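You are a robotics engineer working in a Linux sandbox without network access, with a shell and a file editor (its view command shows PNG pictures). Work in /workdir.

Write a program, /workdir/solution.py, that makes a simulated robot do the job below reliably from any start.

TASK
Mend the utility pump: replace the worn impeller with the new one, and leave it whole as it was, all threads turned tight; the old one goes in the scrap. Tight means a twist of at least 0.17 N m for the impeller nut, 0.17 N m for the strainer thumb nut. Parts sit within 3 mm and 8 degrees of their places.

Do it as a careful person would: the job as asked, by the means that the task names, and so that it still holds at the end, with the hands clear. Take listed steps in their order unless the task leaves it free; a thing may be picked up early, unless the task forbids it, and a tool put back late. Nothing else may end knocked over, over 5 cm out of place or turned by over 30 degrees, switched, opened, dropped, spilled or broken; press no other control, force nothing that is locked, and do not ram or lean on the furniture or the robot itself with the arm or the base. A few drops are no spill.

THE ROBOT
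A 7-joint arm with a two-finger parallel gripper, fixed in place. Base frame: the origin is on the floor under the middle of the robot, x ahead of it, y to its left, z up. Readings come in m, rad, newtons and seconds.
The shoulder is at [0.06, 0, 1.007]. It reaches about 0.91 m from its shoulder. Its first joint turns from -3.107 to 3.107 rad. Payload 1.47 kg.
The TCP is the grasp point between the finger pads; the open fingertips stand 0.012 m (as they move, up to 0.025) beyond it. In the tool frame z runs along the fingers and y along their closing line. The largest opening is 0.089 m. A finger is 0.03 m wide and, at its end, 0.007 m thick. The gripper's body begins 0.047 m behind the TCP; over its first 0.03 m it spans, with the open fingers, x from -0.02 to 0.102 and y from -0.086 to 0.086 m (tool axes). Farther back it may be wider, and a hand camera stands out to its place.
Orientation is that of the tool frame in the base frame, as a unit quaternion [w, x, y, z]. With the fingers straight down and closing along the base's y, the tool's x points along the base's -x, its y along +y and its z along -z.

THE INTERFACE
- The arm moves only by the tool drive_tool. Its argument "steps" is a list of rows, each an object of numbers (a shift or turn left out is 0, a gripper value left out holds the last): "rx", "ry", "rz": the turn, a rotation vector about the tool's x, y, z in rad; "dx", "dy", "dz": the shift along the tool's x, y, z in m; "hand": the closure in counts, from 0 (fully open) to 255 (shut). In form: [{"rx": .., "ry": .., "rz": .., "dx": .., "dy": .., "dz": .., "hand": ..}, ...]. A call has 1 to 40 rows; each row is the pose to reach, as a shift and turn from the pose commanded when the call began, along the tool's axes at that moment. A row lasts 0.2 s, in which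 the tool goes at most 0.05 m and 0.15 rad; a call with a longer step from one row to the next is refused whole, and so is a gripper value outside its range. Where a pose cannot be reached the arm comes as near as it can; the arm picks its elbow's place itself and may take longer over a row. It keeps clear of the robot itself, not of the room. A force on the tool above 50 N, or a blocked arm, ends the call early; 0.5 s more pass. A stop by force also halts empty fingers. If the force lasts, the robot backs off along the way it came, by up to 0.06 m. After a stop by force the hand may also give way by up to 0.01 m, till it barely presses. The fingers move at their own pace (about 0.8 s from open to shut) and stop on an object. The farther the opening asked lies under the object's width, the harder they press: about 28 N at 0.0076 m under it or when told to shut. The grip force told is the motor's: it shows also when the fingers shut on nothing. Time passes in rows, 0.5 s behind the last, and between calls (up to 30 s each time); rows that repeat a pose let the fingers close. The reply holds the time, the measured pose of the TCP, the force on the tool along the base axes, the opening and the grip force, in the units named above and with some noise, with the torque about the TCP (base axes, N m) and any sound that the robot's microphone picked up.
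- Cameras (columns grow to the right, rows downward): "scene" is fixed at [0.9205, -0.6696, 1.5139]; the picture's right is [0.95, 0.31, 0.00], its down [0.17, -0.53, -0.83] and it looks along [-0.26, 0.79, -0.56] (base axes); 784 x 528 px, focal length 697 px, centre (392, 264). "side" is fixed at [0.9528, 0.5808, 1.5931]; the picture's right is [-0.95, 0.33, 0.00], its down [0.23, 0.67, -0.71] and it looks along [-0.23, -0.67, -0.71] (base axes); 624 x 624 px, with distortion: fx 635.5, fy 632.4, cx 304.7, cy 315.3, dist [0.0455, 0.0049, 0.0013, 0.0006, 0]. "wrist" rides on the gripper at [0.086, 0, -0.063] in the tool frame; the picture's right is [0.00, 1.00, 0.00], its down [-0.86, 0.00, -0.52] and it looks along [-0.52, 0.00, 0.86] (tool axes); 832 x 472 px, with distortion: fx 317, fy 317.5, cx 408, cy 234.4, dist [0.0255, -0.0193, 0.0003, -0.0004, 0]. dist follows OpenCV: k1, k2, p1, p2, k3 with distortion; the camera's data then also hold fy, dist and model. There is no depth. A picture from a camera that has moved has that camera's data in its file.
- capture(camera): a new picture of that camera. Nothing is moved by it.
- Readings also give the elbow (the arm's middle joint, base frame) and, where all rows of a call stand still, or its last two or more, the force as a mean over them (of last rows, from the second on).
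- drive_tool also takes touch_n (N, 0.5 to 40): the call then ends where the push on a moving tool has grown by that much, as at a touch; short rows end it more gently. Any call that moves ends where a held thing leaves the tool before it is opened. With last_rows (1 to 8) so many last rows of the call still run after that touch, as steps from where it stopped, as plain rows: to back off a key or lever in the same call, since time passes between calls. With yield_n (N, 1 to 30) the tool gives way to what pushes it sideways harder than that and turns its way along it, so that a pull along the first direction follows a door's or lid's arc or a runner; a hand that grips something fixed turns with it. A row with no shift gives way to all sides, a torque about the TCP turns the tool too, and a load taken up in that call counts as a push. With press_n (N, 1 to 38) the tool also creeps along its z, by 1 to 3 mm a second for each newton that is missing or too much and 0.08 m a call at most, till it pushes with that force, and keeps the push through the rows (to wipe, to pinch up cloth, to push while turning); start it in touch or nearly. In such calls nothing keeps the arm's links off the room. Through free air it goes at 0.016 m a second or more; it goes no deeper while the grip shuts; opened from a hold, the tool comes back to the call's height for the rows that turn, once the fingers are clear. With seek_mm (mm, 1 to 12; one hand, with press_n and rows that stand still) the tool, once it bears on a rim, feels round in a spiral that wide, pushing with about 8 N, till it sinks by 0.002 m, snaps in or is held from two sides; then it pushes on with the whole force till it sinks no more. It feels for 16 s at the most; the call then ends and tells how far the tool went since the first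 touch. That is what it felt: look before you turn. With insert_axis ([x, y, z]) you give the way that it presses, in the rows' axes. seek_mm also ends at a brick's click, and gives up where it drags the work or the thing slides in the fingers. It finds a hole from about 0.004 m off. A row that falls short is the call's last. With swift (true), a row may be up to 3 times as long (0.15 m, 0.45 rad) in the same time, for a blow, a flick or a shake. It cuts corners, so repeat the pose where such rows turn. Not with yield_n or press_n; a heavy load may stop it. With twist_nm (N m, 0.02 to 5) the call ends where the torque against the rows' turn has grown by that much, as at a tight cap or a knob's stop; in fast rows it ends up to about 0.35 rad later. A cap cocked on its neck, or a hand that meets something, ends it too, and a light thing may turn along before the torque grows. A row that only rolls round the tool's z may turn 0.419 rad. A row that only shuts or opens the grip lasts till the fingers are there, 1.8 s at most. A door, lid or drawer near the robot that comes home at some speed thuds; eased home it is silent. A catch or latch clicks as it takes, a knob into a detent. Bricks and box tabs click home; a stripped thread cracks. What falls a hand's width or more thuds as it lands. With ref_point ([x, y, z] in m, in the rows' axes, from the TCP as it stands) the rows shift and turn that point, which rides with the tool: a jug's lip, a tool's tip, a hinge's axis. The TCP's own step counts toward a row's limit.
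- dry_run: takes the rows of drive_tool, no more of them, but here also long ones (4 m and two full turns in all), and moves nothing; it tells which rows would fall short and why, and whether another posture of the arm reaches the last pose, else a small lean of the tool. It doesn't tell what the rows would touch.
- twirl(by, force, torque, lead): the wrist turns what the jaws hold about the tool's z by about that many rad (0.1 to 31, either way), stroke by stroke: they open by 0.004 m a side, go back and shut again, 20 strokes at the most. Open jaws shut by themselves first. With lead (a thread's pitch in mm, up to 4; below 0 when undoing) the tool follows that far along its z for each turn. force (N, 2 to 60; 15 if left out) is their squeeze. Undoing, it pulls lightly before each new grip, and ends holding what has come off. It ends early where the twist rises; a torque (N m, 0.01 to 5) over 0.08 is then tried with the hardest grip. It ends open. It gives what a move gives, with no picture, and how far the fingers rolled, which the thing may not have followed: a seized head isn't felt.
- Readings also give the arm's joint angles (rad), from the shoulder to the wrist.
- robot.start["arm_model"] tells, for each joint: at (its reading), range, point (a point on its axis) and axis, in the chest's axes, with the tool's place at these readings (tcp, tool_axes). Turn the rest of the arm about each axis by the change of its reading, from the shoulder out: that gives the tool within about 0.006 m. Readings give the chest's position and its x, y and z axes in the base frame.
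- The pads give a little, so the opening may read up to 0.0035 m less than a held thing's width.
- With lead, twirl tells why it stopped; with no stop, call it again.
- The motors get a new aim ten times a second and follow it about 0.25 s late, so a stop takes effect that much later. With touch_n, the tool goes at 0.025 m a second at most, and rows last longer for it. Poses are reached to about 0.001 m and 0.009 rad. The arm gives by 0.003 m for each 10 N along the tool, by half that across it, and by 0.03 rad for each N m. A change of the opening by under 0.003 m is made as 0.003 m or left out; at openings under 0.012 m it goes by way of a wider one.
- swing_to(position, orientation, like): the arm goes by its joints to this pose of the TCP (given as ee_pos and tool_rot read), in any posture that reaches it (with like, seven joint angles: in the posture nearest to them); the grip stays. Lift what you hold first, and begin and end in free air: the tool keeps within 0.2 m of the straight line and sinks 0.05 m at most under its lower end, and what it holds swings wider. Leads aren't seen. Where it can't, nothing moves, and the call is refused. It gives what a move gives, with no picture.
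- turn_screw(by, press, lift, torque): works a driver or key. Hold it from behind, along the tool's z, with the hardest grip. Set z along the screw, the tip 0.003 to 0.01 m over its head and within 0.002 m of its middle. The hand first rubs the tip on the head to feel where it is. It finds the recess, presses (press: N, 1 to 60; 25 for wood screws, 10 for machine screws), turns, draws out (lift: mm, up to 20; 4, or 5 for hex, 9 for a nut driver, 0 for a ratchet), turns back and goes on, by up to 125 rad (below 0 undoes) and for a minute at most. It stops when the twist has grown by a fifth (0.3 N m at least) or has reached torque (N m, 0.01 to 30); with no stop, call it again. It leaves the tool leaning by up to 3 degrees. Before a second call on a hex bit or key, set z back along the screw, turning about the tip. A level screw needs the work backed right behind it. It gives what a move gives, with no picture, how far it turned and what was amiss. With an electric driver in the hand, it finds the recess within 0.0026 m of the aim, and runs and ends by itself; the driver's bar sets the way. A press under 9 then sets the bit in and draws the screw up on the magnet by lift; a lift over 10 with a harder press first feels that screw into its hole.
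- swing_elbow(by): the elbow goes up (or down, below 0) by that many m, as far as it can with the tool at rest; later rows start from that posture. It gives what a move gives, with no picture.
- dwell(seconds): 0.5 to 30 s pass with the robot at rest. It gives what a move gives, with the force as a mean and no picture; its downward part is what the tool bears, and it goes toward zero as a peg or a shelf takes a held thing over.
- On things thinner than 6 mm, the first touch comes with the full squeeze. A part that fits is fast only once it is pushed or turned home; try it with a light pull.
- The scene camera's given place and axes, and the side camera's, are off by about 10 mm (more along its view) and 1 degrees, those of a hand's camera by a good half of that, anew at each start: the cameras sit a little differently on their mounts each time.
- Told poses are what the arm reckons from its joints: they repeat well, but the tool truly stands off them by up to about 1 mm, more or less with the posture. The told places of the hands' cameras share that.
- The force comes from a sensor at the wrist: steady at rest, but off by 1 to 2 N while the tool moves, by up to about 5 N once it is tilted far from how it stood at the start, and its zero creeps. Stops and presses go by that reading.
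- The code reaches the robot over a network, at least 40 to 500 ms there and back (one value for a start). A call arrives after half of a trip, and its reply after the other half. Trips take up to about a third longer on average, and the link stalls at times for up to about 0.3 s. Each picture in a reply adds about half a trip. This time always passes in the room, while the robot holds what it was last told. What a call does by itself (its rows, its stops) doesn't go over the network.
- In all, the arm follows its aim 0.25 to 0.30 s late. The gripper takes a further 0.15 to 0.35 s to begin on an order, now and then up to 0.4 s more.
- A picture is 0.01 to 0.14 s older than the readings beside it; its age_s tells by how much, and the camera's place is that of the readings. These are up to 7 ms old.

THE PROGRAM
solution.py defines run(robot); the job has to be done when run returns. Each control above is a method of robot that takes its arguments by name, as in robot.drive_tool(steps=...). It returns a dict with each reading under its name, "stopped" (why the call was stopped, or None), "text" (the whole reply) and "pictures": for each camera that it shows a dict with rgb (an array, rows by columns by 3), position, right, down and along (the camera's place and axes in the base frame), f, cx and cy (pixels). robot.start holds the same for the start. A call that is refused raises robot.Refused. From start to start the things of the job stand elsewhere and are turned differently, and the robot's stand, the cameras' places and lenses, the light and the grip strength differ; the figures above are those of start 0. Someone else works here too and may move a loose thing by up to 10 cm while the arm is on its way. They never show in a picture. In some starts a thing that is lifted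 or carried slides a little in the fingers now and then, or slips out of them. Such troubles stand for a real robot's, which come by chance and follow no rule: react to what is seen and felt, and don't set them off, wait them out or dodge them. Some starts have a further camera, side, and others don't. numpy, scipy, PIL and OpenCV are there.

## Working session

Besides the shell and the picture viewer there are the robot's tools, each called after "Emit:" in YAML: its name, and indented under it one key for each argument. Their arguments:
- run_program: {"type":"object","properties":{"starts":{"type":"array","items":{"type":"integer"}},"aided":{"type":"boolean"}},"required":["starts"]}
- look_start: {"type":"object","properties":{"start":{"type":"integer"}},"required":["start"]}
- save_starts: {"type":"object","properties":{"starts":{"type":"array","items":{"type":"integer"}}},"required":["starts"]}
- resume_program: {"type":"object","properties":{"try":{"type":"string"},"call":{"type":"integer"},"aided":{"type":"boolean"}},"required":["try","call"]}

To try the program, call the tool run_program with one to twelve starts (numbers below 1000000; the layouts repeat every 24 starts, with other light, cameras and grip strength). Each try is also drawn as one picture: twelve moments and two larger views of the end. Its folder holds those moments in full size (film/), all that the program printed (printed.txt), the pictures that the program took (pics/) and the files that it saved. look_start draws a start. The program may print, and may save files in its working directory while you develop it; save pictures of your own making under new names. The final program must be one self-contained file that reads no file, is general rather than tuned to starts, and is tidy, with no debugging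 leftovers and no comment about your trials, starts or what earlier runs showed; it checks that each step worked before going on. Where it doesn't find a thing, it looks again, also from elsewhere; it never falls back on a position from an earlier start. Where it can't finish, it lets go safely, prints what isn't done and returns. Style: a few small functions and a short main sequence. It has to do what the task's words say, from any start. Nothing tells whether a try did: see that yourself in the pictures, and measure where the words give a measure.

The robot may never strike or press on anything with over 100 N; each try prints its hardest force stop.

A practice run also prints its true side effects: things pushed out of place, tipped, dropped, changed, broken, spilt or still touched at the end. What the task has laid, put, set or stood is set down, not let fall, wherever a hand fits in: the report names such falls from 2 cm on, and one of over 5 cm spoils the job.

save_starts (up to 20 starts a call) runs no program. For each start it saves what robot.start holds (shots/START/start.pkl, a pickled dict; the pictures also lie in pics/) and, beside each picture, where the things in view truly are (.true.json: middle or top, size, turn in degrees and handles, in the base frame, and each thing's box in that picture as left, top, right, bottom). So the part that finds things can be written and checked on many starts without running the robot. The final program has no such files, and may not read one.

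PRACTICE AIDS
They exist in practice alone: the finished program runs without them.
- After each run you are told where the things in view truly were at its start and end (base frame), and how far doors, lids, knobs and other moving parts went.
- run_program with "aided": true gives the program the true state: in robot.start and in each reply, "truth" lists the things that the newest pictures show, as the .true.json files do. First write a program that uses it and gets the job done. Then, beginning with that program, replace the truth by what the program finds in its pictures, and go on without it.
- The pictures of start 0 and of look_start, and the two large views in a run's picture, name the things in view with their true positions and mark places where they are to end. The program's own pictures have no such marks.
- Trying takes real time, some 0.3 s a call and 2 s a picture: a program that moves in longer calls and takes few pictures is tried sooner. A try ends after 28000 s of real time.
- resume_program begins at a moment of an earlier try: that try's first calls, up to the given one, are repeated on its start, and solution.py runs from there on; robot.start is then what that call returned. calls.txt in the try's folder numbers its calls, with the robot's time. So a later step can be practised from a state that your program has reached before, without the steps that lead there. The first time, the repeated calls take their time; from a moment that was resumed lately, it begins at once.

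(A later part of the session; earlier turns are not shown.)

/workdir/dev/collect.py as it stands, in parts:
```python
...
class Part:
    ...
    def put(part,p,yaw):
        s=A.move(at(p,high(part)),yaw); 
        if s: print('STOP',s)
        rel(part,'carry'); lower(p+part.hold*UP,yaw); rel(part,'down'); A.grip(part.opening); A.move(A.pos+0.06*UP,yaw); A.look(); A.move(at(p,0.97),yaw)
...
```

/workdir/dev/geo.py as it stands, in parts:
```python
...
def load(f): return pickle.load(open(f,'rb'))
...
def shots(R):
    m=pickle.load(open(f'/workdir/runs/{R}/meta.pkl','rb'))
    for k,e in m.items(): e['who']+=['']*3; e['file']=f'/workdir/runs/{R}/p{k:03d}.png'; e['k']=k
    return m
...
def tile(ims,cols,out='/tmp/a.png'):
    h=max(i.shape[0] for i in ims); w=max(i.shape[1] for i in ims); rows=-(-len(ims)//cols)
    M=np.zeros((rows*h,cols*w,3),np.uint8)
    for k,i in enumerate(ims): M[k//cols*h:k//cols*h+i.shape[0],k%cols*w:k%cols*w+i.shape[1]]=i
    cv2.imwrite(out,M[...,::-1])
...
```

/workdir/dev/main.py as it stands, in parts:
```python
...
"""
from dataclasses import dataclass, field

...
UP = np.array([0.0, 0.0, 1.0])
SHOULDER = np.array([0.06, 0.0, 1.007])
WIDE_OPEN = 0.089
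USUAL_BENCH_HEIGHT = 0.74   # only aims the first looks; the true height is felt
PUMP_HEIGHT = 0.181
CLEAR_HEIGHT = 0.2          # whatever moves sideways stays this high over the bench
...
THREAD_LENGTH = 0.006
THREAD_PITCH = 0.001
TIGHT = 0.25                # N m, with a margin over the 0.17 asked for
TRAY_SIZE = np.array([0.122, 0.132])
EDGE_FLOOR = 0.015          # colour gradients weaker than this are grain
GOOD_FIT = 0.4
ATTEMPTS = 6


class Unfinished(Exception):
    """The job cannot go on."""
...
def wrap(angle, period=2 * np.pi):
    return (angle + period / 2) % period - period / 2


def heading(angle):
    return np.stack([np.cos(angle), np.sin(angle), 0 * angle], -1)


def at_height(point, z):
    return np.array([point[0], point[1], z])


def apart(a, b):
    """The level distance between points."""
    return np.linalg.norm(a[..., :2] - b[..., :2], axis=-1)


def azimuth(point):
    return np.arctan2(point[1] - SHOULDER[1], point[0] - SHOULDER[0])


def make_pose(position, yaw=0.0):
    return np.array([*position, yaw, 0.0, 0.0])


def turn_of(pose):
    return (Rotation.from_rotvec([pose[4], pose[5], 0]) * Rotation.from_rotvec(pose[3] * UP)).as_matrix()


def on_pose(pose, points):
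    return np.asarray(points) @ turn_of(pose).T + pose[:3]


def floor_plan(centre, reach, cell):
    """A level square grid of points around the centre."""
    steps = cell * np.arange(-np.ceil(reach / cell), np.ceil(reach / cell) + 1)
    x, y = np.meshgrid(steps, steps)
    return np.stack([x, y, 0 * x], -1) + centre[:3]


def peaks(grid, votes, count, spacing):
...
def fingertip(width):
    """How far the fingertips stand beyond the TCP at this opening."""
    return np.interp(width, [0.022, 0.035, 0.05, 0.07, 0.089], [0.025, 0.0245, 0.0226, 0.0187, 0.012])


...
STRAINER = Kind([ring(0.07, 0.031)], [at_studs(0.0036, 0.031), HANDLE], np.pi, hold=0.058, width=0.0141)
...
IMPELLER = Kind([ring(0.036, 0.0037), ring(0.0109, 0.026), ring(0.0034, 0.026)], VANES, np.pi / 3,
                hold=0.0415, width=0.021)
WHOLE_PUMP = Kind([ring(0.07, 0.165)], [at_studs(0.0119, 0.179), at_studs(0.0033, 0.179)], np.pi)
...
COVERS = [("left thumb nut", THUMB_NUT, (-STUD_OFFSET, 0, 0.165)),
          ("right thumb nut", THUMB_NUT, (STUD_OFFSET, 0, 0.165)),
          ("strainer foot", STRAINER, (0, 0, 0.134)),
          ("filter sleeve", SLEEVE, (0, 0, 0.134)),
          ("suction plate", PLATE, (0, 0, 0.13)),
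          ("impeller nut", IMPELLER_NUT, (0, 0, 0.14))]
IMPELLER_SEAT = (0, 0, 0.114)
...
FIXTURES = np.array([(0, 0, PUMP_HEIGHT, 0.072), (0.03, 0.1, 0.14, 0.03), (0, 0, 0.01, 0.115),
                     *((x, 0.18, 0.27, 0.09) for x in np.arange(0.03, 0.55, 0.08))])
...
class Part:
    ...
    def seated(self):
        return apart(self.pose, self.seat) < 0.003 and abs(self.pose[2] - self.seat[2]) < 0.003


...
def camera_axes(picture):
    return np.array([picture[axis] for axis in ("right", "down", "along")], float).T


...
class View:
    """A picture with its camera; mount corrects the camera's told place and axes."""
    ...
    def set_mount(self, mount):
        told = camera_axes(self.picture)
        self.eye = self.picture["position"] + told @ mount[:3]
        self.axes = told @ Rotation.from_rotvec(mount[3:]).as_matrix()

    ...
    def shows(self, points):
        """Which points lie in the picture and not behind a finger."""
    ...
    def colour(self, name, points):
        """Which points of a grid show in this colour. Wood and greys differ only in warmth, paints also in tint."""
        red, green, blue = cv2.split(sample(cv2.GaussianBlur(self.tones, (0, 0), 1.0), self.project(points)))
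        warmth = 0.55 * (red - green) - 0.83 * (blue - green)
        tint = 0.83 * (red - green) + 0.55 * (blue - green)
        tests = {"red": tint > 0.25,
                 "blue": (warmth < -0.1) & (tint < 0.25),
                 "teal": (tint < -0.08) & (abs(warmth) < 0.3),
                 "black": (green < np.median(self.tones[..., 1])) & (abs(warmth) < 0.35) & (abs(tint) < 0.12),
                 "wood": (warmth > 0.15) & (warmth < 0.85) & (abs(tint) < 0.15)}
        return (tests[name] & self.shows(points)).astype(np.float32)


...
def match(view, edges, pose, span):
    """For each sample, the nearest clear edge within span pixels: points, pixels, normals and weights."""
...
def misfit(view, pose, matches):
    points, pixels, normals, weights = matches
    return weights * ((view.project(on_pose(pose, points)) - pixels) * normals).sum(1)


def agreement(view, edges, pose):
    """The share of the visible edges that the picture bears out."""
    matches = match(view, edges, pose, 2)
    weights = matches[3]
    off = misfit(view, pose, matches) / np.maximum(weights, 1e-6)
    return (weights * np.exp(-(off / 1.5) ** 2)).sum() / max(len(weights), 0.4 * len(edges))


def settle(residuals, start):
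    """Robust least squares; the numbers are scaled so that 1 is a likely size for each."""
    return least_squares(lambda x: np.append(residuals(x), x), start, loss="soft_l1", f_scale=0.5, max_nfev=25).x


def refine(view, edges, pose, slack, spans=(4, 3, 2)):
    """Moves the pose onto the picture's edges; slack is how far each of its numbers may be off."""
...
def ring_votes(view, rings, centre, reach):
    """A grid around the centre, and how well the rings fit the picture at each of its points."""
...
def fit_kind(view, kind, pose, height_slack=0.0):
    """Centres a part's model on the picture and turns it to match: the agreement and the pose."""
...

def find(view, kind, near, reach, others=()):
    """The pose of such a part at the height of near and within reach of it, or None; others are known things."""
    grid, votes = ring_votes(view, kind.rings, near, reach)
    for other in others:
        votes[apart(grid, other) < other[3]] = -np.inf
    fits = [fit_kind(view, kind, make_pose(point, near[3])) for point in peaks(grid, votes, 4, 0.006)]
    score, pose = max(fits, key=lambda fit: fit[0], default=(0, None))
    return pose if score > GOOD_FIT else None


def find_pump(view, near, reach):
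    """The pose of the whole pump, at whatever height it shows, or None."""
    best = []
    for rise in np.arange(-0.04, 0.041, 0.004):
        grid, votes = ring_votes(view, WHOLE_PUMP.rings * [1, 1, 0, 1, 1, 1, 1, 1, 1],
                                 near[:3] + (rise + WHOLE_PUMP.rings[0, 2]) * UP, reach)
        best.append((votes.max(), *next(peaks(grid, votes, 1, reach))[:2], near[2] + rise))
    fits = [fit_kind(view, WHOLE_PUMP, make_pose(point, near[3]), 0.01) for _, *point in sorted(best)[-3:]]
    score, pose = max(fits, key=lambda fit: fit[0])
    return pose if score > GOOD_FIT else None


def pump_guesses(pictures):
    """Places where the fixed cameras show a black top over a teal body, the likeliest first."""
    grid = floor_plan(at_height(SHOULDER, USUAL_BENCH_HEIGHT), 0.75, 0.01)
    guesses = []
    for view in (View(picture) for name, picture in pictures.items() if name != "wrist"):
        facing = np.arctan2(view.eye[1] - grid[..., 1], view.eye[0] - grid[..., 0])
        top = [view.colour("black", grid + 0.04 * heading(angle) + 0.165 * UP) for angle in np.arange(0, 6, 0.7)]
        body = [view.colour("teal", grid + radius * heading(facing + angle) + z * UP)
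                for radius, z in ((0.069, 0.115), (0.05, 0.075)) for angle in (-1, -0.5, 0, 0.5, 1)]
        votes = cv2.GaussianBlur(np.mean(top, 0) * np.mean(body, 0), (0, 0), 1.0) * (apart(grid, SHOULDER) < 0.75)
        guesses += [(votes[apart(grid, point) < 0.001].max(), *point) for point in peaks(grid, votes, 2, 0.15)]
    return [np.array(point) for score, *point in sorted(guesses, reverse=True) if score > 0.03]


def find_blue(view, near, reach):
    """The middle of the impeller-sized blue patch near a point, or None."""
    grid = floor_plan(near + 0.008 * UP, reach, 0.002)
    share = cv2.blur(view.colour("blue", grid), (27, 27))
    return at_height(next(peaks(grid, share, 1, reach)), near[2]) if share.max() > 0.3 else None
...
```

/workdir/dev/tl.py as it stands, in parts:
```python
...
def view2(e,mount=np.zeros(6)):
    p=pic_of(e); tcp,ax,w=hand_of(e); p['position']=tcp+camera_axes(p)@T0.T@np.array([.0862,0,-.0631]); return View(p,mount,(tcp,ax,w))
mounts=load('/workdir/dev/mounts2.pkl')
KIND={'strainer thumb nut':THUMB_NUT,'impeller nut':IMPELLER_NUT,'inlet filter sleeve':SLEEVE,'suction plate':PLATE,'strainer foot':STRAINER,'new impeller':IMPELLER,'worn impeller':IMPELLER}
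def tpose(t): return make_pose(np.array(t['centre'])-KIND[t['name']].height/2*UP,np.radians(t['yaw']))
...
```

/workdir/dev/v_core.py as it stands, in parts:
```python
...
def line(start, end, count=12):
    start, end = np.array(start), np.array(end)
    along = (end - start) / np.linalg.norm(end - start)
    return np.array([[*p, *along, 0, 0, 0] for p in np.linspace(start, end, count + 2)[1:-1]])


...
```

View /tmp/a.png

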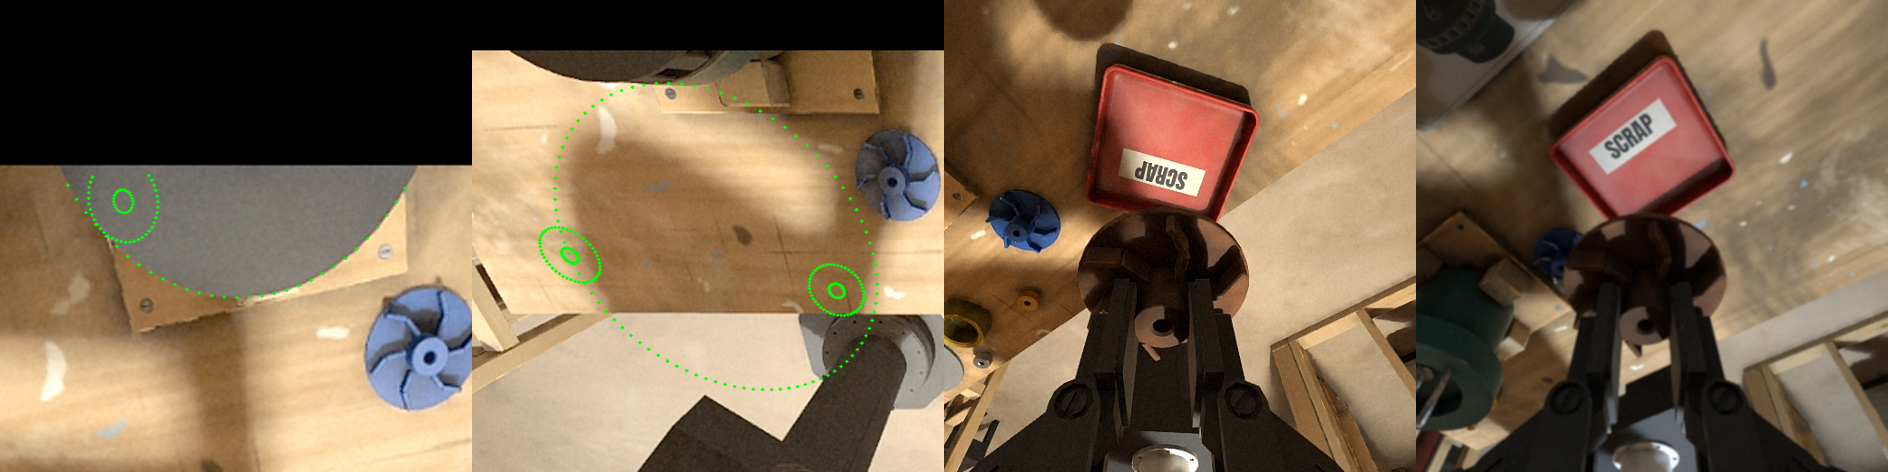

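```bash
cd /workdir/dev; python3 - <<'E'
s=open('main.py').read()
i=s.index('def find(view, kind'); s=s[:i]
s+='''def find(view, kind, near, reach, others=()):
    """The pose of such a part at the height of near and within reach of it, or None; others are known things."""
    grid, votes = ring_votes(view, kind.rings, near, reach)
    for other in others:
        votes[apart(grid, other.pose) < other.kind.radius] = -np.inf
    fits = [fit_kind(view, kind, make_pose(point, near[3])) for point in peaks(grid, votes, 4, 0.006)]
    score, pose = max(fits, key=lambda fit: fit[0], default=(0, near))
    return pose if score > (FAIR_FIT if apart(pose, near) < 0.003 else GOOD_FIT) else None


def find_pump(view, near, reach):
    """The pose of the whole pump, at whatever height it shows, or None."""
    rim, best = STRAINER.rings, []
    for z in near[2] + np.arange(-0.04, 0.041, 0.008):
        grid, votes = ring_votes(view, rim, at_height(near, z + PUMP_HEIGHT - STRAINER.height), reach)
        best.append((votes.max(), *at_height(next(peaks(grid, votes, 1, reach)), z)))
    fits = [fit_kind(view, WHOLE_PUMP, make_pose(point, near[3]), 0.01) for _, *point in sorted(best)[-3:]]
    score, pose = max(fits, key=lambda fit: fit[0])
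    return pose if score > FAIR_FIT else None


def find_held(view, kind, expected):
    """Where the part sits between the fingers; the expected pose if the picture doesn't tell."""
    slack = [0.002, 0.002, 0.001, 0.03 * bool(kind.period), 0.01, 0.01]
    poses = [refine(view, kind.edges, expected + make_pose(slide * UP), slack, (8, 5, 3, 2))
             for slide in np.arange(-0.009, 0.01, 0.003)]
    scores = [agreement(view, kind.edges, pose) - 8 * np.linalg.norm((pose - expected)[:3]) for pose in poses]
    return poses[np.argmax(scores)] if max(scores) > 0.8 * FAIR_FIT else expected


def find_tray(view, near, reach):
    """The middle of the scrap tray, a rectangle that is red just inside its outline and not outside, or None."""
    grid = floor_plan(near[:3] + TRAY_HEIGHT * UP, reach, 0.002)
    red = (2 * view.colour("red", grid) - view.shows(grid)).astype(np.float32)
    patch, fits = floor_plan(np.zeros(3), 0.11, 0.002), []
    for yaw in np.arange(0, np.pi, 0.1):
        outside = (abs(patch @ turn_of(make_pose(UP, yaw)))[..., :2] - TRAY_SIZE / 2).max(-1)
        inner, outer = abs(outside + 0.01) < 0.01, abs(outside - 0.01) < 0.01
        votes = cv2.filter2D(red, -1, (inner / inner.sum() - outer / outer.sum()) / 2, borderType=cv2.BORDER_CONSTANT)
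        fits.append((votes.max(), *at_height(next(peaks(grid, votes, 1, reach)), near[2])))
    score, *middle = max(fits)
    return make_pose(middle, near[3]) if score > 0.6 else None


def pump_guesses(views):
    """Places where the fixed cameras show a black top over a teal body, the likeliest first."""
    grid = floor_plan(at_height(SHOULDER, USUAL_BENCH_HEIGHT), 0.75, 0.01)
    guesses = []
    for view in views:
        facing = np.arctan2(view.eye[1] - grid[..., 1], view.eye[0] - grid[..., 0])
        top = [view.colour("black", grid + 0.04 * heading(angle) + 0.165 * UP) for angle in np.arange(0, 6, 0.7)]
        body = [view.colour("teal", grid + radius * heading(facing + angle) + z * UP)
                for radius, z in ((0.069, 0.115), (0.05, 0.075)) for angle in (-1, -0.5, 0, 0.5, 1)]
        votes = cv2.GaussianBlur(np.mean(top, 0) * np.mean(body, 0), (0, 0), 1.0)
        votes *= abs(apart(grid, SHOULDER) - 0.52) < 0.25
        guesses += [(votes[apart(grid, point) < 0.001].max(), *point) for point in peaks(grid, votes, 2, 0.15)]
    return [np.array(point) for score, *point in sorted(guesses, reverse=True) if score > 0.03]


# ---------------------------------------------------------------- the arm

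def upright(yaw):
    """The tool pointing down, with its camera on the side that yaw points to."""
    return Rotation.from_rotvec(yaw * UP) * Rotation.from_rotvec([np.pi, 0, 0])


def lean_to_reach(point):
    """The least outward lean of the tool, as a rotation vector, that brings the point within the arm's reach."""
    lean = np.arange(0, 0.6, 0.01)
    out = apart(point, SHOULDER) - 0.076 * np.cos(lean) - 0.247 * np.sin(lean)
    up = point[2] - SHOULDER[2] + 0.247 * np.cos(lean) - 0.076 * np.sin(lean)
    return lean[np.maximum(np.hypot(out, up), 0.638).argmin()] * heading(azimuth(point) - np.pi / 2)


def wrist_yaw(yaw, point):
    """The nearest yaw that the last joint allows over this point."""
    return azimuth(point) + np.clip(wrap(yaw - azimuth(point)), -WRIST_RANGE, WRIST_RANGE)


class Arm:
    """The robot with its latest readings. Yaw runs on past half a turn, as the last joint does."""

    def __init__(self, robot):
        self.robot, self.mount, self.held = robot, np.zeros(6), None
        self.note(robot.start)
        camera = robot.start["pictures"]["wrist"]
        self.camera_offset = (camera["position"] - self.position) @ camera_axes(camera)

    def note(self, reply):
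        w, x, y, z = reply["tool_rot"]
        self.position, self.turn = np.array(reply["ee_pos"]), Rotation.from_quat([x, y, z, w])
        self.width = reply["grip_width"]
        side, by_joints = self.turn.apply([1, 0, 0]), azimuth(self.position) - reply["joint angles"][6]
        self.yaw = by_joints + wrap(np.arctan2(side[1], side[0]) - by_joints)
        if self.held:
            self.hold(self.held)
        return reply

    def hold(self, part):
        """Checks that the opening is that of the part; every later reading is checked too, till it is let go."""
        self.held = part if abs(self.width - part.kind.width) < 0.003 else None
        if not self.held:
            raise Slipped

    def look(self):
        picture = self.robot.capture(camera="wrist")["pictures"]["wrist"]
        picture = dict(picture, position=self.position + camera_axes(picture) @ self.camera_offset)
        return View(picture, self.mount, (self.position, self.turn.as_matrix(), self.width))

    def swing(self, point):
        """Goes over a point with the elbow up and the camera outward."""
        x, y, z, w = (Rotation.from_rotvec(lean_to_reach(point)) * upright(azimuth(point))).as_quat().tolist()
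        self.note(self.robot.swing_to(position=point.tolist(), orientation=[w, x, y, z],
                                      like=[float(azimuth(point)), 0.1, 0, 1.5, 0, 1.4, 0]))

    def drive(self, point, yaw, step, **options):
        """Goes along a straight line; returns why it was stopped, if it was."""
        start = np.array([*self.position, self.yaw, *(self.turn * upright(self.yaw).inv()).as_rotvec()])
        way = np.array([*point[:3], self.yaw if yaw is None else yaw, *lean_to_reach(point)]) - start
        count = int(max(np.linalg.norm(way[:3]) / step, (abs(way[3]) + np.linalg.norm(way[4:])) / 0.13)) + 1
        for first in range(0, count, 20):
            rows = []
            for pose in (start + way * (k + 1) / count for k in range(first, min(first + 20, count))):
                shift = self.turn.inv().apply(pose[:3] - self.position)
                turn = (self.turn.inv() * Rotation.from_rotvec(pose[4:]) * upright(pose[3])).as_rotvec()
                rows.append(dict(zip(("dx", "dy", "dz", "rx", "ry", "rz"), map(float, (*shift, *turn)))))
            stopped = self.note(self.robot.drive_tool(steps=rows, **options))["stopped"]
            if stopped:
                return stopped
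        return None

    def move(self, point, yaw=None, step=0.04):
        stopped = self.drive(point, yaw, step)
        if stopped:
            raise Unfinished(f"the arm met something ({stopped})")

    def feel(self, point, yaw=None):
        """Goes slowly toward the point; tells whether it touched something on the way."""
        return bool(self.drive(point, yaw, 0.04, touch_n=3.5))

    def rise(self, z):
        if self.position[2] < z - 0.005:
            self.move(at_height(self.position, z), step=0.02)

    def seek(self):
        self.note(self.robot.drive_tool(steps=[{}] * 3, press_n=8, seek_mm=3))

    def set_fingers(self, width):
        self.held = None
        if abs(width - self.width) > 0.003:
            self.note(self.robot.drive_tool(steps=[{"hand": float(np.clip(255 * (1 - width / 0.0905), 0, 255))}]))

    def twirl(self, way, **options):
        """Turns a nut on (1) or off (-1) till the wrist reports a stop; returns that report and the turns made."""
        rolled = 0.0
        for _ in range(4):
            reply = self.note(self.robot.twirl(by=31 * way, lead=1000 * THREAD_PITCH * way, force=30, **options))
            rolled += way * reply["fingers rolled"]
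            if reply["stopped"]:
                break
        return reply["stopped"] or "", rolled / (2 * np.pi)


def search(arm, near, height, yaw, spot):
    """Looks at a place from one viewpoint after another till spot finds something in the picture."""
    for aside, higher, turn in VIEWPOINTS:
        point = at_height(near, height + higher) + aside * heading(azimuth(near) + np.pi / 2)
        arm.move(point, wrist_yaw(yaw + turn, point))
        found = spot(arm.look())
        if found is not None:
            return found
    return None


# ---------------------------------------------------------------- the pump and the bench

def spot_pump(arm):
    """Finds the pump roughly: a guess from the fixed cameras, borne out by the wrist camera."""
    cameras = [name for name in arm.robot.start["pictures"] if name != "wrist"]
    for _ in range(2):
        views = [View(arm.robot.capture(camera=name)["pictures"][name]) for name in cameras]
        ahead = at_height(SHOULDER + 0.5 * heading(azimuth(arm.position)), USUAL_BENCH_HEIGHT)
        for guess in pump_guesses(views)[:3] + [ahead]:
            near, height = make_pose(guess, azimuth(guess) - np.pi / 2), guess[2] + 0.37
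            arm.swing(at_height(guess, height))
            pump = search(arm, near, height, azimuth(guess), lambda view: find_pump(view, near, 0.2))
            if pump is not None:
                return pump
    raise Unfinished("the pump is not to be seen")


def circle_pump(arm, pump):
    """Pictures of the pump from all round, each with the pose that it shows."""
    sightings = []
    for aside, height, turn in ((0, 0.27, -2.2), (0, 0.24, -1.1), (0.07, 0.27, 0), (0, 0.235, 0),
                                (-0.07, 0.27, 0), (0, 0.24, 1.1), (0, 0.27, 2.2)):
        arm.move(on_pose(pump, (aside, 0, height)), azimuth(pump) + turn)
        view = arm.look()
        sightings.append((view, find_pump(view, pump, 0.04)))
    return [(view, pose) for view, pose in sightings if pose is not None]


def feel_height(arm, pump):
    """The pump's pose with its height set right, from a touch on the strainer's handle."""
    handle = on_pose(pump, (0, 0, PUMP_HEIGHT + fingertip(0)))
    arm.rise(handle[2] + 0.04)
    arm.move(handle + 0.04 * UP, wrist_yaw(pump[3] + np.pi / 2, pump))
    arm.set_fingers(0.014)
    arm.set_fingers(0)
    if not arm.feel(handle - 0.04 * UP):
        raise Unfinished("the pump is not felt where it was seen")
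    pump = pump + make_pose((arm.position[2] - handle[2]) * UP)
    arm.rise(pump[2] + CLEAR_HEIGHT + 0.03)
    return pump


def calibrate(arm, pump):
    """Solves for the pump's pose and the wrist camera's mount, so that all pictures of the pump agree."""
    sightings = circle_pump(arm, pump)
    if len(sightings) < 4:
        raise Unfinished("the pump does not show clearly")
    views, poses = zip(*sightings)
    rough = feel_height(arm, np.median(poses, 0))

    def apply(x):
        arm.mount = x[:6] * [0.005, 0.005, 0.015, 0.01, 0.01, 0.01]
        for view in views:
            view.set_mount(arm.mount)
        return rough + make_pose((0.01 * x[6], 0.01 * x[7], 0), 0.05 * x[8])

    def misfits(x):
        pose = apply(x)
        return np.concatenate([misfit(view, pose, found) for view, found in zip(views, matches)])

    x = np.zeros(9)
    for _ in range(5):
        matches = [match(view, WHOLE_PUMP.edges, pose, 2) for view, pose in zip(views, poses)]
        x = settle(misfits, x)
        poses = [apply(x)] * len(views)
    if np.median([agreement(view, WHOLE_PUMP.edges, poses[0]) for view in views]) < FAIR_FIT:
        raise Unfinished("the pictures of the pump do not agree")
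    return poses[0]


@dataclass
class Bench:
    """What is known of the work place."""
    pump: np.ndarray
    tray: np.ndarray = None
    parts: list = field(default_factory=list)
    views: list = field(default_factory=list)
    clutter: list = field(default_factory=list)

    @property
    def clear(self):
        return self.pump[2] + CLEAR_HEIGHT

    def pose(self, point):
        return make_pose(on_pose(self.pump, point), self.pump[3])

    def obstacles(self, but):
        """Round stand-ins (x, y, top, radius) for all but one part, counting the places that are kept free."""
        rows = [*np.c_[on_pose(self.pump, FIXTURES[:, :3]), FIXTURES[:, 3]], *self.clutter]
        if self.tray is not None:
            rows.append((*self.tray[:3] + TRAY_HEIGHT * UP, np.linalg.norm(TRAY_SIZE) / 2))
        for part in self.parts:
            place = part.spot if part.seated else part.pose
            if part is not but and place is not None:
                rows.append((*place[:3] + part.kind.height * UP, part.kind.radius))
        return np.array(rows)

    def free_spot(self, part):
        """The best place for a part: bare bench, in easy reach, with room for the hand."""
        radius, obstacles = part.kind.radius, self.obstacles(part)
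        plan = floor_plan(np.zeros(3), 0.35, 0.005)
        grid = on_pose(self.pump, plan)
        bare = cv2.blur(np.max([view.colour("wood", grid) for view in self.views], 0), (int(radius / 0.0025) + 3,) * 2)
        gap = (apart(grid[:, :, None], obstacles) - obstacles[:, 3]).min(-1) - radius
        reach = abs(apart(grid, SHOULDER) - 0.47)
        allowed = (gap > 0.008) & (reach < 0.19) & (apart(grid, self.pump) > 0.17)
        allowed &= (plan[..., :2] - radius > BENCH_CORNER).all(-1)
        merit = 0.4 * bare + 10 * np.minimum(gap, 0.035) + 3 * np.minimum(apart(grid, self.pump), 0.215)
        merit -= 0.3 * apart(plan, np.array([-0.2, 0])) + 2 * np.maximum(reach, 0.13)
        if not allowed.any():
            raise Unfinished(f"there is no room on the bench for the {part.name}")
        return make_pose(next(peaks(grid, np.where(allowed, merit, -np.inf), 1, radius)), self.pump[3])

    def hand_yaw(self, part, place, period):
        """Of the grips on a part that lie a period apart, the one with most room for the hand and the least turn."""
        side = part.kind.opening / 2 + 0.004
        hand = np.array([(0, side, -0.025, 0.016), (0, -side, -0.025, 0.016), (0, side + 0.02, 0.015, 0.02),
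                         (0, -side - 0.02, 0.015, 0.02), (0, 0.055, 0.04, 0.03), (0, -0.055, 0.04, 0.03),
                         (0.075, 0, 0.04, 0.045)])
        obstacles = self.obstacles(part)

        def cost(turn):
            yaw = place[3] + np.pi / 2 + turn
            points = on_pose(make_pose(place[:3] + part.kind.hold * UP, yaw), hand[:, :3])[:, None]
            gaps = apart(points, obstacles) - hand[:, 3:] - obstacles[:, 3]
            crowding = (np.maximum(0.015 - gaps, 0) * (obstacles[:, 2] > points[..., 2])).sum()
            return crowding + 0.008 * abs(turn) + (abs(wrap(yaw - azimuth(place))) > WRIST_RANGE)

        turn = min(wrap(np.arange(0, 2 * np.pi - 0.01, period or np.pi / 12)), key=cost)
        return wrist_yaw(place[3] + np.pi / 2 + turn, place)


def locate_tray(arm, bench):
    near = bench.pose((0.2, -0.03, 0)) if bench.tray is None else bench.tray
    tray = search(arm, near, bench.clear + 0.06, azimuth(near), lambda view: find_tray(view, near, 0.35))
    if tray is None:
        raise Unfinished("the scrap tray is not to be seen")
    bench.tray = tray
    return tray + make_pose(TRAY_FLOOR * UP)


def locate(arm, bench, part):
    """Finds a loose part: where it was, elsewhere on the bench, or on the pump."""
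    others = [other for other in bench.parts if other is not part and (other.kind is part.kind or not other.seated)]
    places = [(part.pose, 0.015), (make_pose(at_height(part.pose, bench.pump[2]), part.pose[3]), 0.3),
              (part.seat + make_pose(THREAD_LENGTH * part.kind.threaded * UP), 0.001),
              (make_pose(at_height(bench.pump, part.seat[2]), part.pose[3]), 0.065)]

    def spot(view):
        poses = (find(view, part.kind, near, reach, others) for near, reach in places)
        return next((pose for pose in poses if pose is not None), None)

    arm.rise(bench.clear + 0.025)
    yaw = bench.hand_yaw(part, part.pose, part.kind.period)
    pose = search(arm, part.pose, bench.clear + 0.03 + 0.06 * (apart(part.pose, bench.pump) < 0.1), yaw, spot)
    if pose is None:
        raise Unfinished(f"the {part.name} is not to be seen")
    part.pose = pose


def survey(arm, pump):
    """Looks over the bench, finds the tray and the new impeller, and keeps a place free for each cover."""
    bench = Bench(pump)
    covers = [Part(name, kind, bench.pose(seat), bench.pose(seat)) for name, kind, seat in COVERS]
    worn = Part("worn impeller", IMPELLER, bench.pose(IMPELLER_SEAT), bench.pose(IMPELLER_SEAT))
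    new = Part("new impeller", IMPELLER, bench.pose(IMPELLER_SEAT), bench.pose((0.15, -0.12, 0)))
    arm.set_fingers(WIDE_OPEN)
    for point in ((-0.19, 0.05, 0.33), (0.08, -0.13, 0.33)):
        arm.move(on_pose(pump, point), wrist_yaw(pump[3] + np.pi / 2, pump))
        bench.views.append(arm.look())
    locate(arm, bench, new)
    locate_tray(arm, bench)
    bench.parts = [*covers, worn, new]
    for part in sorted(covers, key=lambda part: -part.kind.radius):
        part.spot = bench.free_spot(part)
    return bench


# ---------------------------------------------------------------- handling the parts

def reach_for(arm, bench, part):
    """Brings the open fingers down around a part, looking at a loose one on the way; False if it has moved."""
    kind, yaw = part.kind, bench.hand_yaw(part, part.pose, part.kind.period)
    arm.move(at_height(part.pose, bench.clear + 0.03), yaw)
    arm.set_fingers(kind.opening)
    for above in (0.025,) if part.seated else (0.07, 0.025):
        arm.move(part.pose[:3] + (kind.hold + above) * UP, yaw)
        pose = part.pose if part.seated else find(arm.look(), kind, part.pose, 0.015)
        if pose is None or apart(pose, part.pose) > 0.005:
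            return False
        part.pose, yaw = pose, yaw + pose[3] - part.pose[3]
    return not arm.feel(part.pose[:3] + kind.hold * UP, yaw)


def lift(arm, bench, part):
    """Grips the part that the fingers stand around, unscrewing it if need be, and raises it clear of everything."""
    if part.kind.threaded and part.seated:
        arm.twirl(-1)
    else:
        arm.set_fingers(part.kind.width - part.kind.squeeze)
    arm.hold(part)
    arm.rise(bench.clear + part.kind.hold)


def set_down(arm, bench, part, choose_place):
    """Lowers the held part till something bears it at the expected height; tells whether it is then seen there."""
    kind = part.kind
    for leeway in (0.009, 0.013, 0.022, 0.022):
        place = choose_place()
        yaw, rest = bench.hand_yaw(part, place, 0), place[:3] + kind.hold * UP
        arm.move(at_height(place, bench.clear + kind.hold), yaw)
        arm.move(rest + 0.055 * UP, yaw)
        if arm.feel(rest - 0.012 * UP, yaw) and arm.position[2] < rest[2] + leeway:
            break
        bench.clutter.append((*place[:3], kind.radius))
        arm.rise(bench.clear + kind.hold)
    else:
        raise Unfinished(f"nothing bears the {part.name} where it should")
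    part.pose = make_pose(at_height(arm.position, place[2]), arm.yaw - np.pi / 2)
    arm.set_fingers(kind.opening)
    arm.rise(rest[2] + 0.07)
    seen = find(arm.look(), kind, part.pose, 0.015)
    arm.rise(bench.clear + 0.03)
    if seen is None:
        locate(arm, bench, part)
    else:
        part.pose = seen


def park(arm, bench, part):
    """Sets the held part aside on the bench."""
    set_down(arm, bench, part, lambda: bench.free_spot(part))
    part.spot = None
    return not part.seated


def scrap(arm, bench, part):
    """Sets the held part down in the scrap tray, and looks whether it lies there."""
    set_down(arm, bench, part, lambda: locate_tray(arm, bench))
    return apart(part.pose, locate_tray(arm, bench)) < 0.035


def insert(arm, bench, part):
    """Lowers the held part into its seat, or a nut onto the start of its thread; tells whether it went in."""
    kind = part.kind
    arm.move(at_height(part.seat, bench.clear + kind.hold), wrist_yaw(part.seat[3] + np.pi / 2, part.seat))
    held = find_held(arm.look(), kind, make_pose(arm.position - kind.hold * UP, arm.yaw - np.pi / 2))
    entry = part.seat[:3] + THREAD_LENGTH * kind.threaded * UP
    goal, yaw = entry + arm.position - held[:3], arm.yaw + wrap(part.seat[3] - held[3])
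    goal[2] = max(goal[2], entry[2] + fingertip(arm.width))
    arm.move(at_height(goal, arm.position[2]), yaw)
    arm.feel(goal - 0.005 * UP, yaw)
    for _ in range(3):
        if arm.position[2] > goal[2] + 0.003:
            arm.seek()
    return arm.position[2] < goal[2] + 0.003 and apart(arm.position, goal) < 0.005


def tighten(arm, part):
    """Runs a nut down its thread; tells whether it came tight, and only after the thread's whole length."""
    arm.move(part.seat[:3] + (THREAD_LENGTH + part.kind.hold) * UP)
    report, turns = arm.twirl(1, torque=TIGHT)
    return "torque asked" in report and turns > THREAD_LENGTH / THREAD_PITCH - 2


def fit(arm, bench, part):
    """Puts the held part into the pump. One that doesn't go in is set aside, to be taken afresh."""
    if not insert(arm, bench, part):
        arm.rise(bench.clear + part.kind.hold)
        park(arm, bench, part)
        return False
    part.pose = part.seat
    arm.set_fingers(part.kind.opening)
    return not part.kind.threaded or tighten(arm, part)


def handle(arm, bench, put, part):
    """Takes a part from wherever it is and puts it where it belongs, afresh each time that fails."""
    for attempt in range(ATTEMPTS):
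        if attempt or not part.seated:
            arm.set_fingers(WIDE_OPEN)
            locate(arm, bench, part)
        done = False
        try:
            if reach_for(arm, bench, part):
                lift(arm, bench, part)
                done = put(arm, bench, part)
        except Slipped:
            if apart(arm.position, part.pose) > 0.01 or not part.seated:
                part.pose = make_pose(at_height(arm.position, bench.pump[2]), arm.yaw - np.pi / 2)
            arm.set_fingers(part.kind.opening)
        arm.rise(bench.clear + 0.03)
        if done:
            return
    raise Unfinished(f"the {part.name} would not go where it belongs")


def check_whole(arm, bench):
    yaw = bench.pump[3] + np.pi / 2
    if search(arm, bench.pump, bench.clear + 0.07, yaw, lambda view: find(view, WHOLE_PUMP, bench.pump, 0.002)) is None:
        raise Unfinished("the pump does not look whole")


def withdraw(arm, bench):
    """Sets down whatever is still held, and takes the hand well clear."""
    with suppress(Unfinished, Slipped, arm.robot.Refused):
        if arm.held:
            arm.rise(bench.clear + arm.held.kind.hold)
            park(arm, bench, arm.held)
    with suppress(Unfinished, Slipped, arm.robot.Refused):
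        arm.rise(USUAL_BENCH_HEIGHT + 0.35)


def run(robot):
    arm, bench, steps = Arm(robot), None, None
    try:
        bench = survey(arm, calibrate(arm, spot_pump(arm)))
        *covers, worn, new = bench.parts
        steps = [(park, part) for part in covers] + [(scrap, worn)] + [(fit, part) for part in (new, *covers[::-1])]
        while steps:
            handle(arm, bench, *steps[0])
            steps.pop(0)
        check_whole(arm, bench)
        print("The pump is mended and the worn impeller is in the scrap tray.")
    except (Unfinished, robot.Refused) as trouble:
        left = "the whole job" if steps is None else ", ".join(f"{put.__name__} the {part.name}" for put, part in steps)
        print(f"Stopped, because {trouble}. Not done: {left or 'the last check'}.")
    withdraw(arm, bench)
'''
s=s.replace('from dataclasses import dataclass, field','from contextlib import suppress\nfrom dataclasses import dataclass, field')
s=s.replace('''TRAY_SIZE = np.array([0.122, 0.132])
''','''TRAY_SIZE = np.array([0.122, 0.132])
TRAY_HEIGHT, TRAY_FLOOR = 0.022, 0.004
BENCH_CORNER = (-0.29, -0.255)  # nothing is set down to the left or in front of this, in the pump's frame
WRIST_RANGE = 2.6
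''')
s=s.replace('''GOOD_FIT = 0.4
ATTEMPTS = 6
''','''FAIR_FIT, GOOD_FIT = 0.4, 0.5   # agreement needed where a part is expected, and elsewhere
ATTEMPTS = 8
VIEWPOINTS = ((0, 0, 0), (0, 0.08, 1.3), (0, 0.08, -1.3), (-0.13, 0.08, 0), (0.13, 0.08, 0), (0, 0.04, 2.6))
''')
s=s.replace("return apart(self.pose, self.seat) < 0.003 and abs(self.pose[2] - self.seat[2]) < 0.003","return apart(self.pose, self.seat) < 0.003 and abs(self.pose[2] - self.seat[2]) < 0.01")
s=s.replace('''                 "blue": (warmth < -0.1) & (tint < 0.25),
''','')
open('main.py','w').write(s)
E
cat > t_pump.py <<'E'
from tl import *
import main
for R in mounts:
    m=shots(R); es=list(m.values())
    T=sum([e['truth'] for e in es[:12]],[]); g=lambda n:[t for t in T if t['name']==n][0]
    t=g('strainer foot'); p=make_pose(at_height(t['centre'],.74),np.radians(t['yaw']))
    for e in es[:11]:
        v=view2(e); t0=time.time(); reach=0.2 if e is es[0] else 0.04
        q=find_pump(v,p+[*np.random.uniform(-.5,.5,2)*reach,0,.4,0,0],reach)
        s='%s %d %s'%(R[9:],e['k'],'None' if q is None else ((q-p)[:4]*[1e3,1e3,1e3,57.3],'%.2f'%agreement(v,WHOLE_PUMP.edges,q)))+' %.1fs'%(time.time()-t0)
        if e['who'][1]=='survey' or e is es[0]:
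            v=view2(e,mounts[R]); t0=time.time(); b=find(v,IMPELLER,make_pose(on_pose(p,(.15,-.1,0))),.3); tr=find_tray(v,make_pose(on_pose(p,(.2,0,0))),.35)
            s+=' new %s tray %s %.1fs'%(None if b is None else (b[:2]-g('new impeller')['centre'][:2])*1e3,None if tr is None else (tr[:2]-g('scrap')['top'][:2])*1e3,time.time()-t0)
            print(s)
        elif q is None or apart(q,p)>0.01 or abs(q[3]-p[3])>0.035: print(s)
    for e in es:
        if e['part']=='' and e['k']>100:
            v=view2(e,mounts[R]); tr=find_tray(v,make_pose(at_height(g('scrap')['top'],.74)),.35); print('  tray',e['k'],e['read']['ee_pos'],None if tr is None else (tr[:2]-g('scrap')['top'][:2])*1e3)
E
python3 t_pump.py
cat > t_plan.py <<'E'
from tl import *
import json
class V:
    def colour(s,n,g): return np.ones(g.shape[:2],np.float32)
ims=[]
for s in range(24):
    T=sum([(lambda T:T if isinstance(T,list) else T.get('things',T))(json.load(open(f))) for f in glob.glob(f'/workdir/shots/{s}/pics/*.true.json')],[]); g=lambda n:[t for t in T if t['name']==n][0]
    t=g('strainer foot'); b=Bench(make_pose(at_height(t['centre'],.74),np.radians(t['yaw'])),make_pose(at_height(g('scrap')['top'],.74))); b.views=[V()]
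    covers=[Part(n,k,b.pose(q),b.pose(q)) for n,k,q in COVERS]; new=Part('new',IMPELLER,b.pose(IMPELLER_SEAT),tpose(g('new impeller'))); worn=Part('worn',IMPELLER,b.pose(IMPELLER_SEAT),b.pose(IMPELLER_SEAT)); b.parts=covers+[new,worn]
    for p in sorted(covers,key=lambda p:-p.kind.radius): p.spot=b.free_spot(p)
    im=np.full((270,320,3),255,np.uint8); px=lambda q:tuple(((((q[:3]-b.pump[:3])@turn_of(b.pump))[:2]*[1,-1]+[.35,.3])*400).astype(int).tolist())
    cv2.rectangle(im,px(on_pose(b.pump,(-.31,-.27,0))),px(on_pose(b.pump,(.6,.42,0))),(150,100,0))
    for r in (.28,.66): cv2.circle(im,px(SHOULDER),int(r*400),(200,200,200))
    def hand(p,place,period):
        y=b.hand_yaw(p,place,period); cv2.line(im,px(place),px(place[:3]+.1*heading(y)),(255,0,0)); cv2.line(im,px(place[:3]-.03*heading(y+1.57)),px(place[:3]+.03*heading(y+1.57)),(255,0,0)); return y
    for p in covers:
        assert abs(wrap(b.hand_yaw(p,p.seat,p.kind.period)-b.pump[3]-np.pi/2))<1e-6,(s,p.name)
        q=b.free_spot(p); y=hand(p,q,0); p.pose=make_pose(q[:3],y-np.pi/2); p.spot=None
    for p in covers:
        d=wrap(b.hand_yaw(p,p.pose,p.kind.period)-p.pose[3]-np.pi/2)
        if abs(d)>1e-3: print(s,p.name,d)
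    hand(new,new.pose,IMPELLER.period); hand(worn,b.tray+make_pose(.004*UP,b.pump[3]-b.tray[3]),0)
    for o in b.obstacles(None): cv2.circle(im,px(o),int(o[3]*400),(0,0,0))
    cv2.putText(im,str(s),(3,15),0,.5,(0,0,255)); ims.append(im)
tile(ims,6)
E
python3 t_plan.py
```

```text
2 2 (array([ 7.43,  1.42, 14.48, -1.01]), '0.78') 0.9s new [-0.57 -0.07] tray [ 0. -1.] 0.4s
2 21 (array([ 7.89,  3.9 , 15.94, -1.32]), '0.79') 0.3s new [-0.61 -0.27] tray None 0.4s
2 23 (array([ 5.21,  3.5 , 15.38, -0.07]), '0.63') 0.4s new [-1.52  0.84] tray None 0.4s
  tray 144 [0.4778, -0.2874, 0.9703] [0. 0.]
  tray 151 [0.4774, -0.2866, 0.8449] [0. 0.]
5 2 (array([-3.46,  2.83, -2.74, 34.01]), '0.45') 1.0s new [-0.07  0.93] tray [0.42 2.58] 0.4s
5 15 (array([-1.35,  4.05, -1.76, -2.4 ]), '0.43') 0.7s
5 21 None 0.3s new [0.08 1.58] tray [0.42 0.58] 0.5s
5 23 (array([-4.05,  0.4 , -5.06, -0.41]), '0.72') 0.4s new None tray [-1.58  8.58] 0.4s
  tray 143 [0.6564, 0.0545, 0.9705] [2. 0.]
  tray 150 [0.6555, 0.0521, 0.8444] [ 0. -2.]
16 2 (array([ 0.23, -6.22, -2.12,  0.24]), '0.82') 1.0s new [-1.01 -0.46] tray [-1.  0.] 0.4s
16 21 (array([ 1.91, -7.07, -0.94,  0.17]), '0.70') 0.4s new [0.27 0.3 ] tray [-1.  0.] 0.4s
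16 23 (array([ 2.58, -5.37, -3.38,  0.38]), '0.70') 0.4s new [-0.35 -0.43] tray None 0.4s
  tray 139 [0.3912, 0.4713, 0.9697] [0. 0.]
  tray 146 [0.3901, 0.4717, 0.845] [0. 0.]
7 2 (array([ -5.96,   1.46, -10.51,   0.31]), '0.66') 1.0s new [-1.64  0.8 ] tray [-2.  2.] 0.4s
7 21 (array([-7.39,  2.63, -9.73,  0.28]), '0.66') 0.4s new [-1.34  0.13] tray None 0.5s
7 23 (array([-4.94, -0.32, -9.8 ,  0.38]), '0.60') 0.4s new None tray None 0.4s
  tray 140 [0.5408, -0.3403, 0.9703] [0. 0.]
  tray 147 [0.5399, -0.3393, 0.8453] [0. 0.]Traceback (most recent call last):
  File "/workdir/dev/t_plan.py", line 17, in <module>
    assert abs(wrap(b.hand_yaw(p,p.seat,p.kind.period)-b.pump[3]-np.pi/2))<1e-6,(s,p.name)
           ^^^^^^^^^^^^^^^^^^^^^^^^^^^^^^^^^^^^^^^^^^^^^^^^^^^^^^^^^^^^^^^^^^^^
AssertionError: (0, 'left thumb nut')
```

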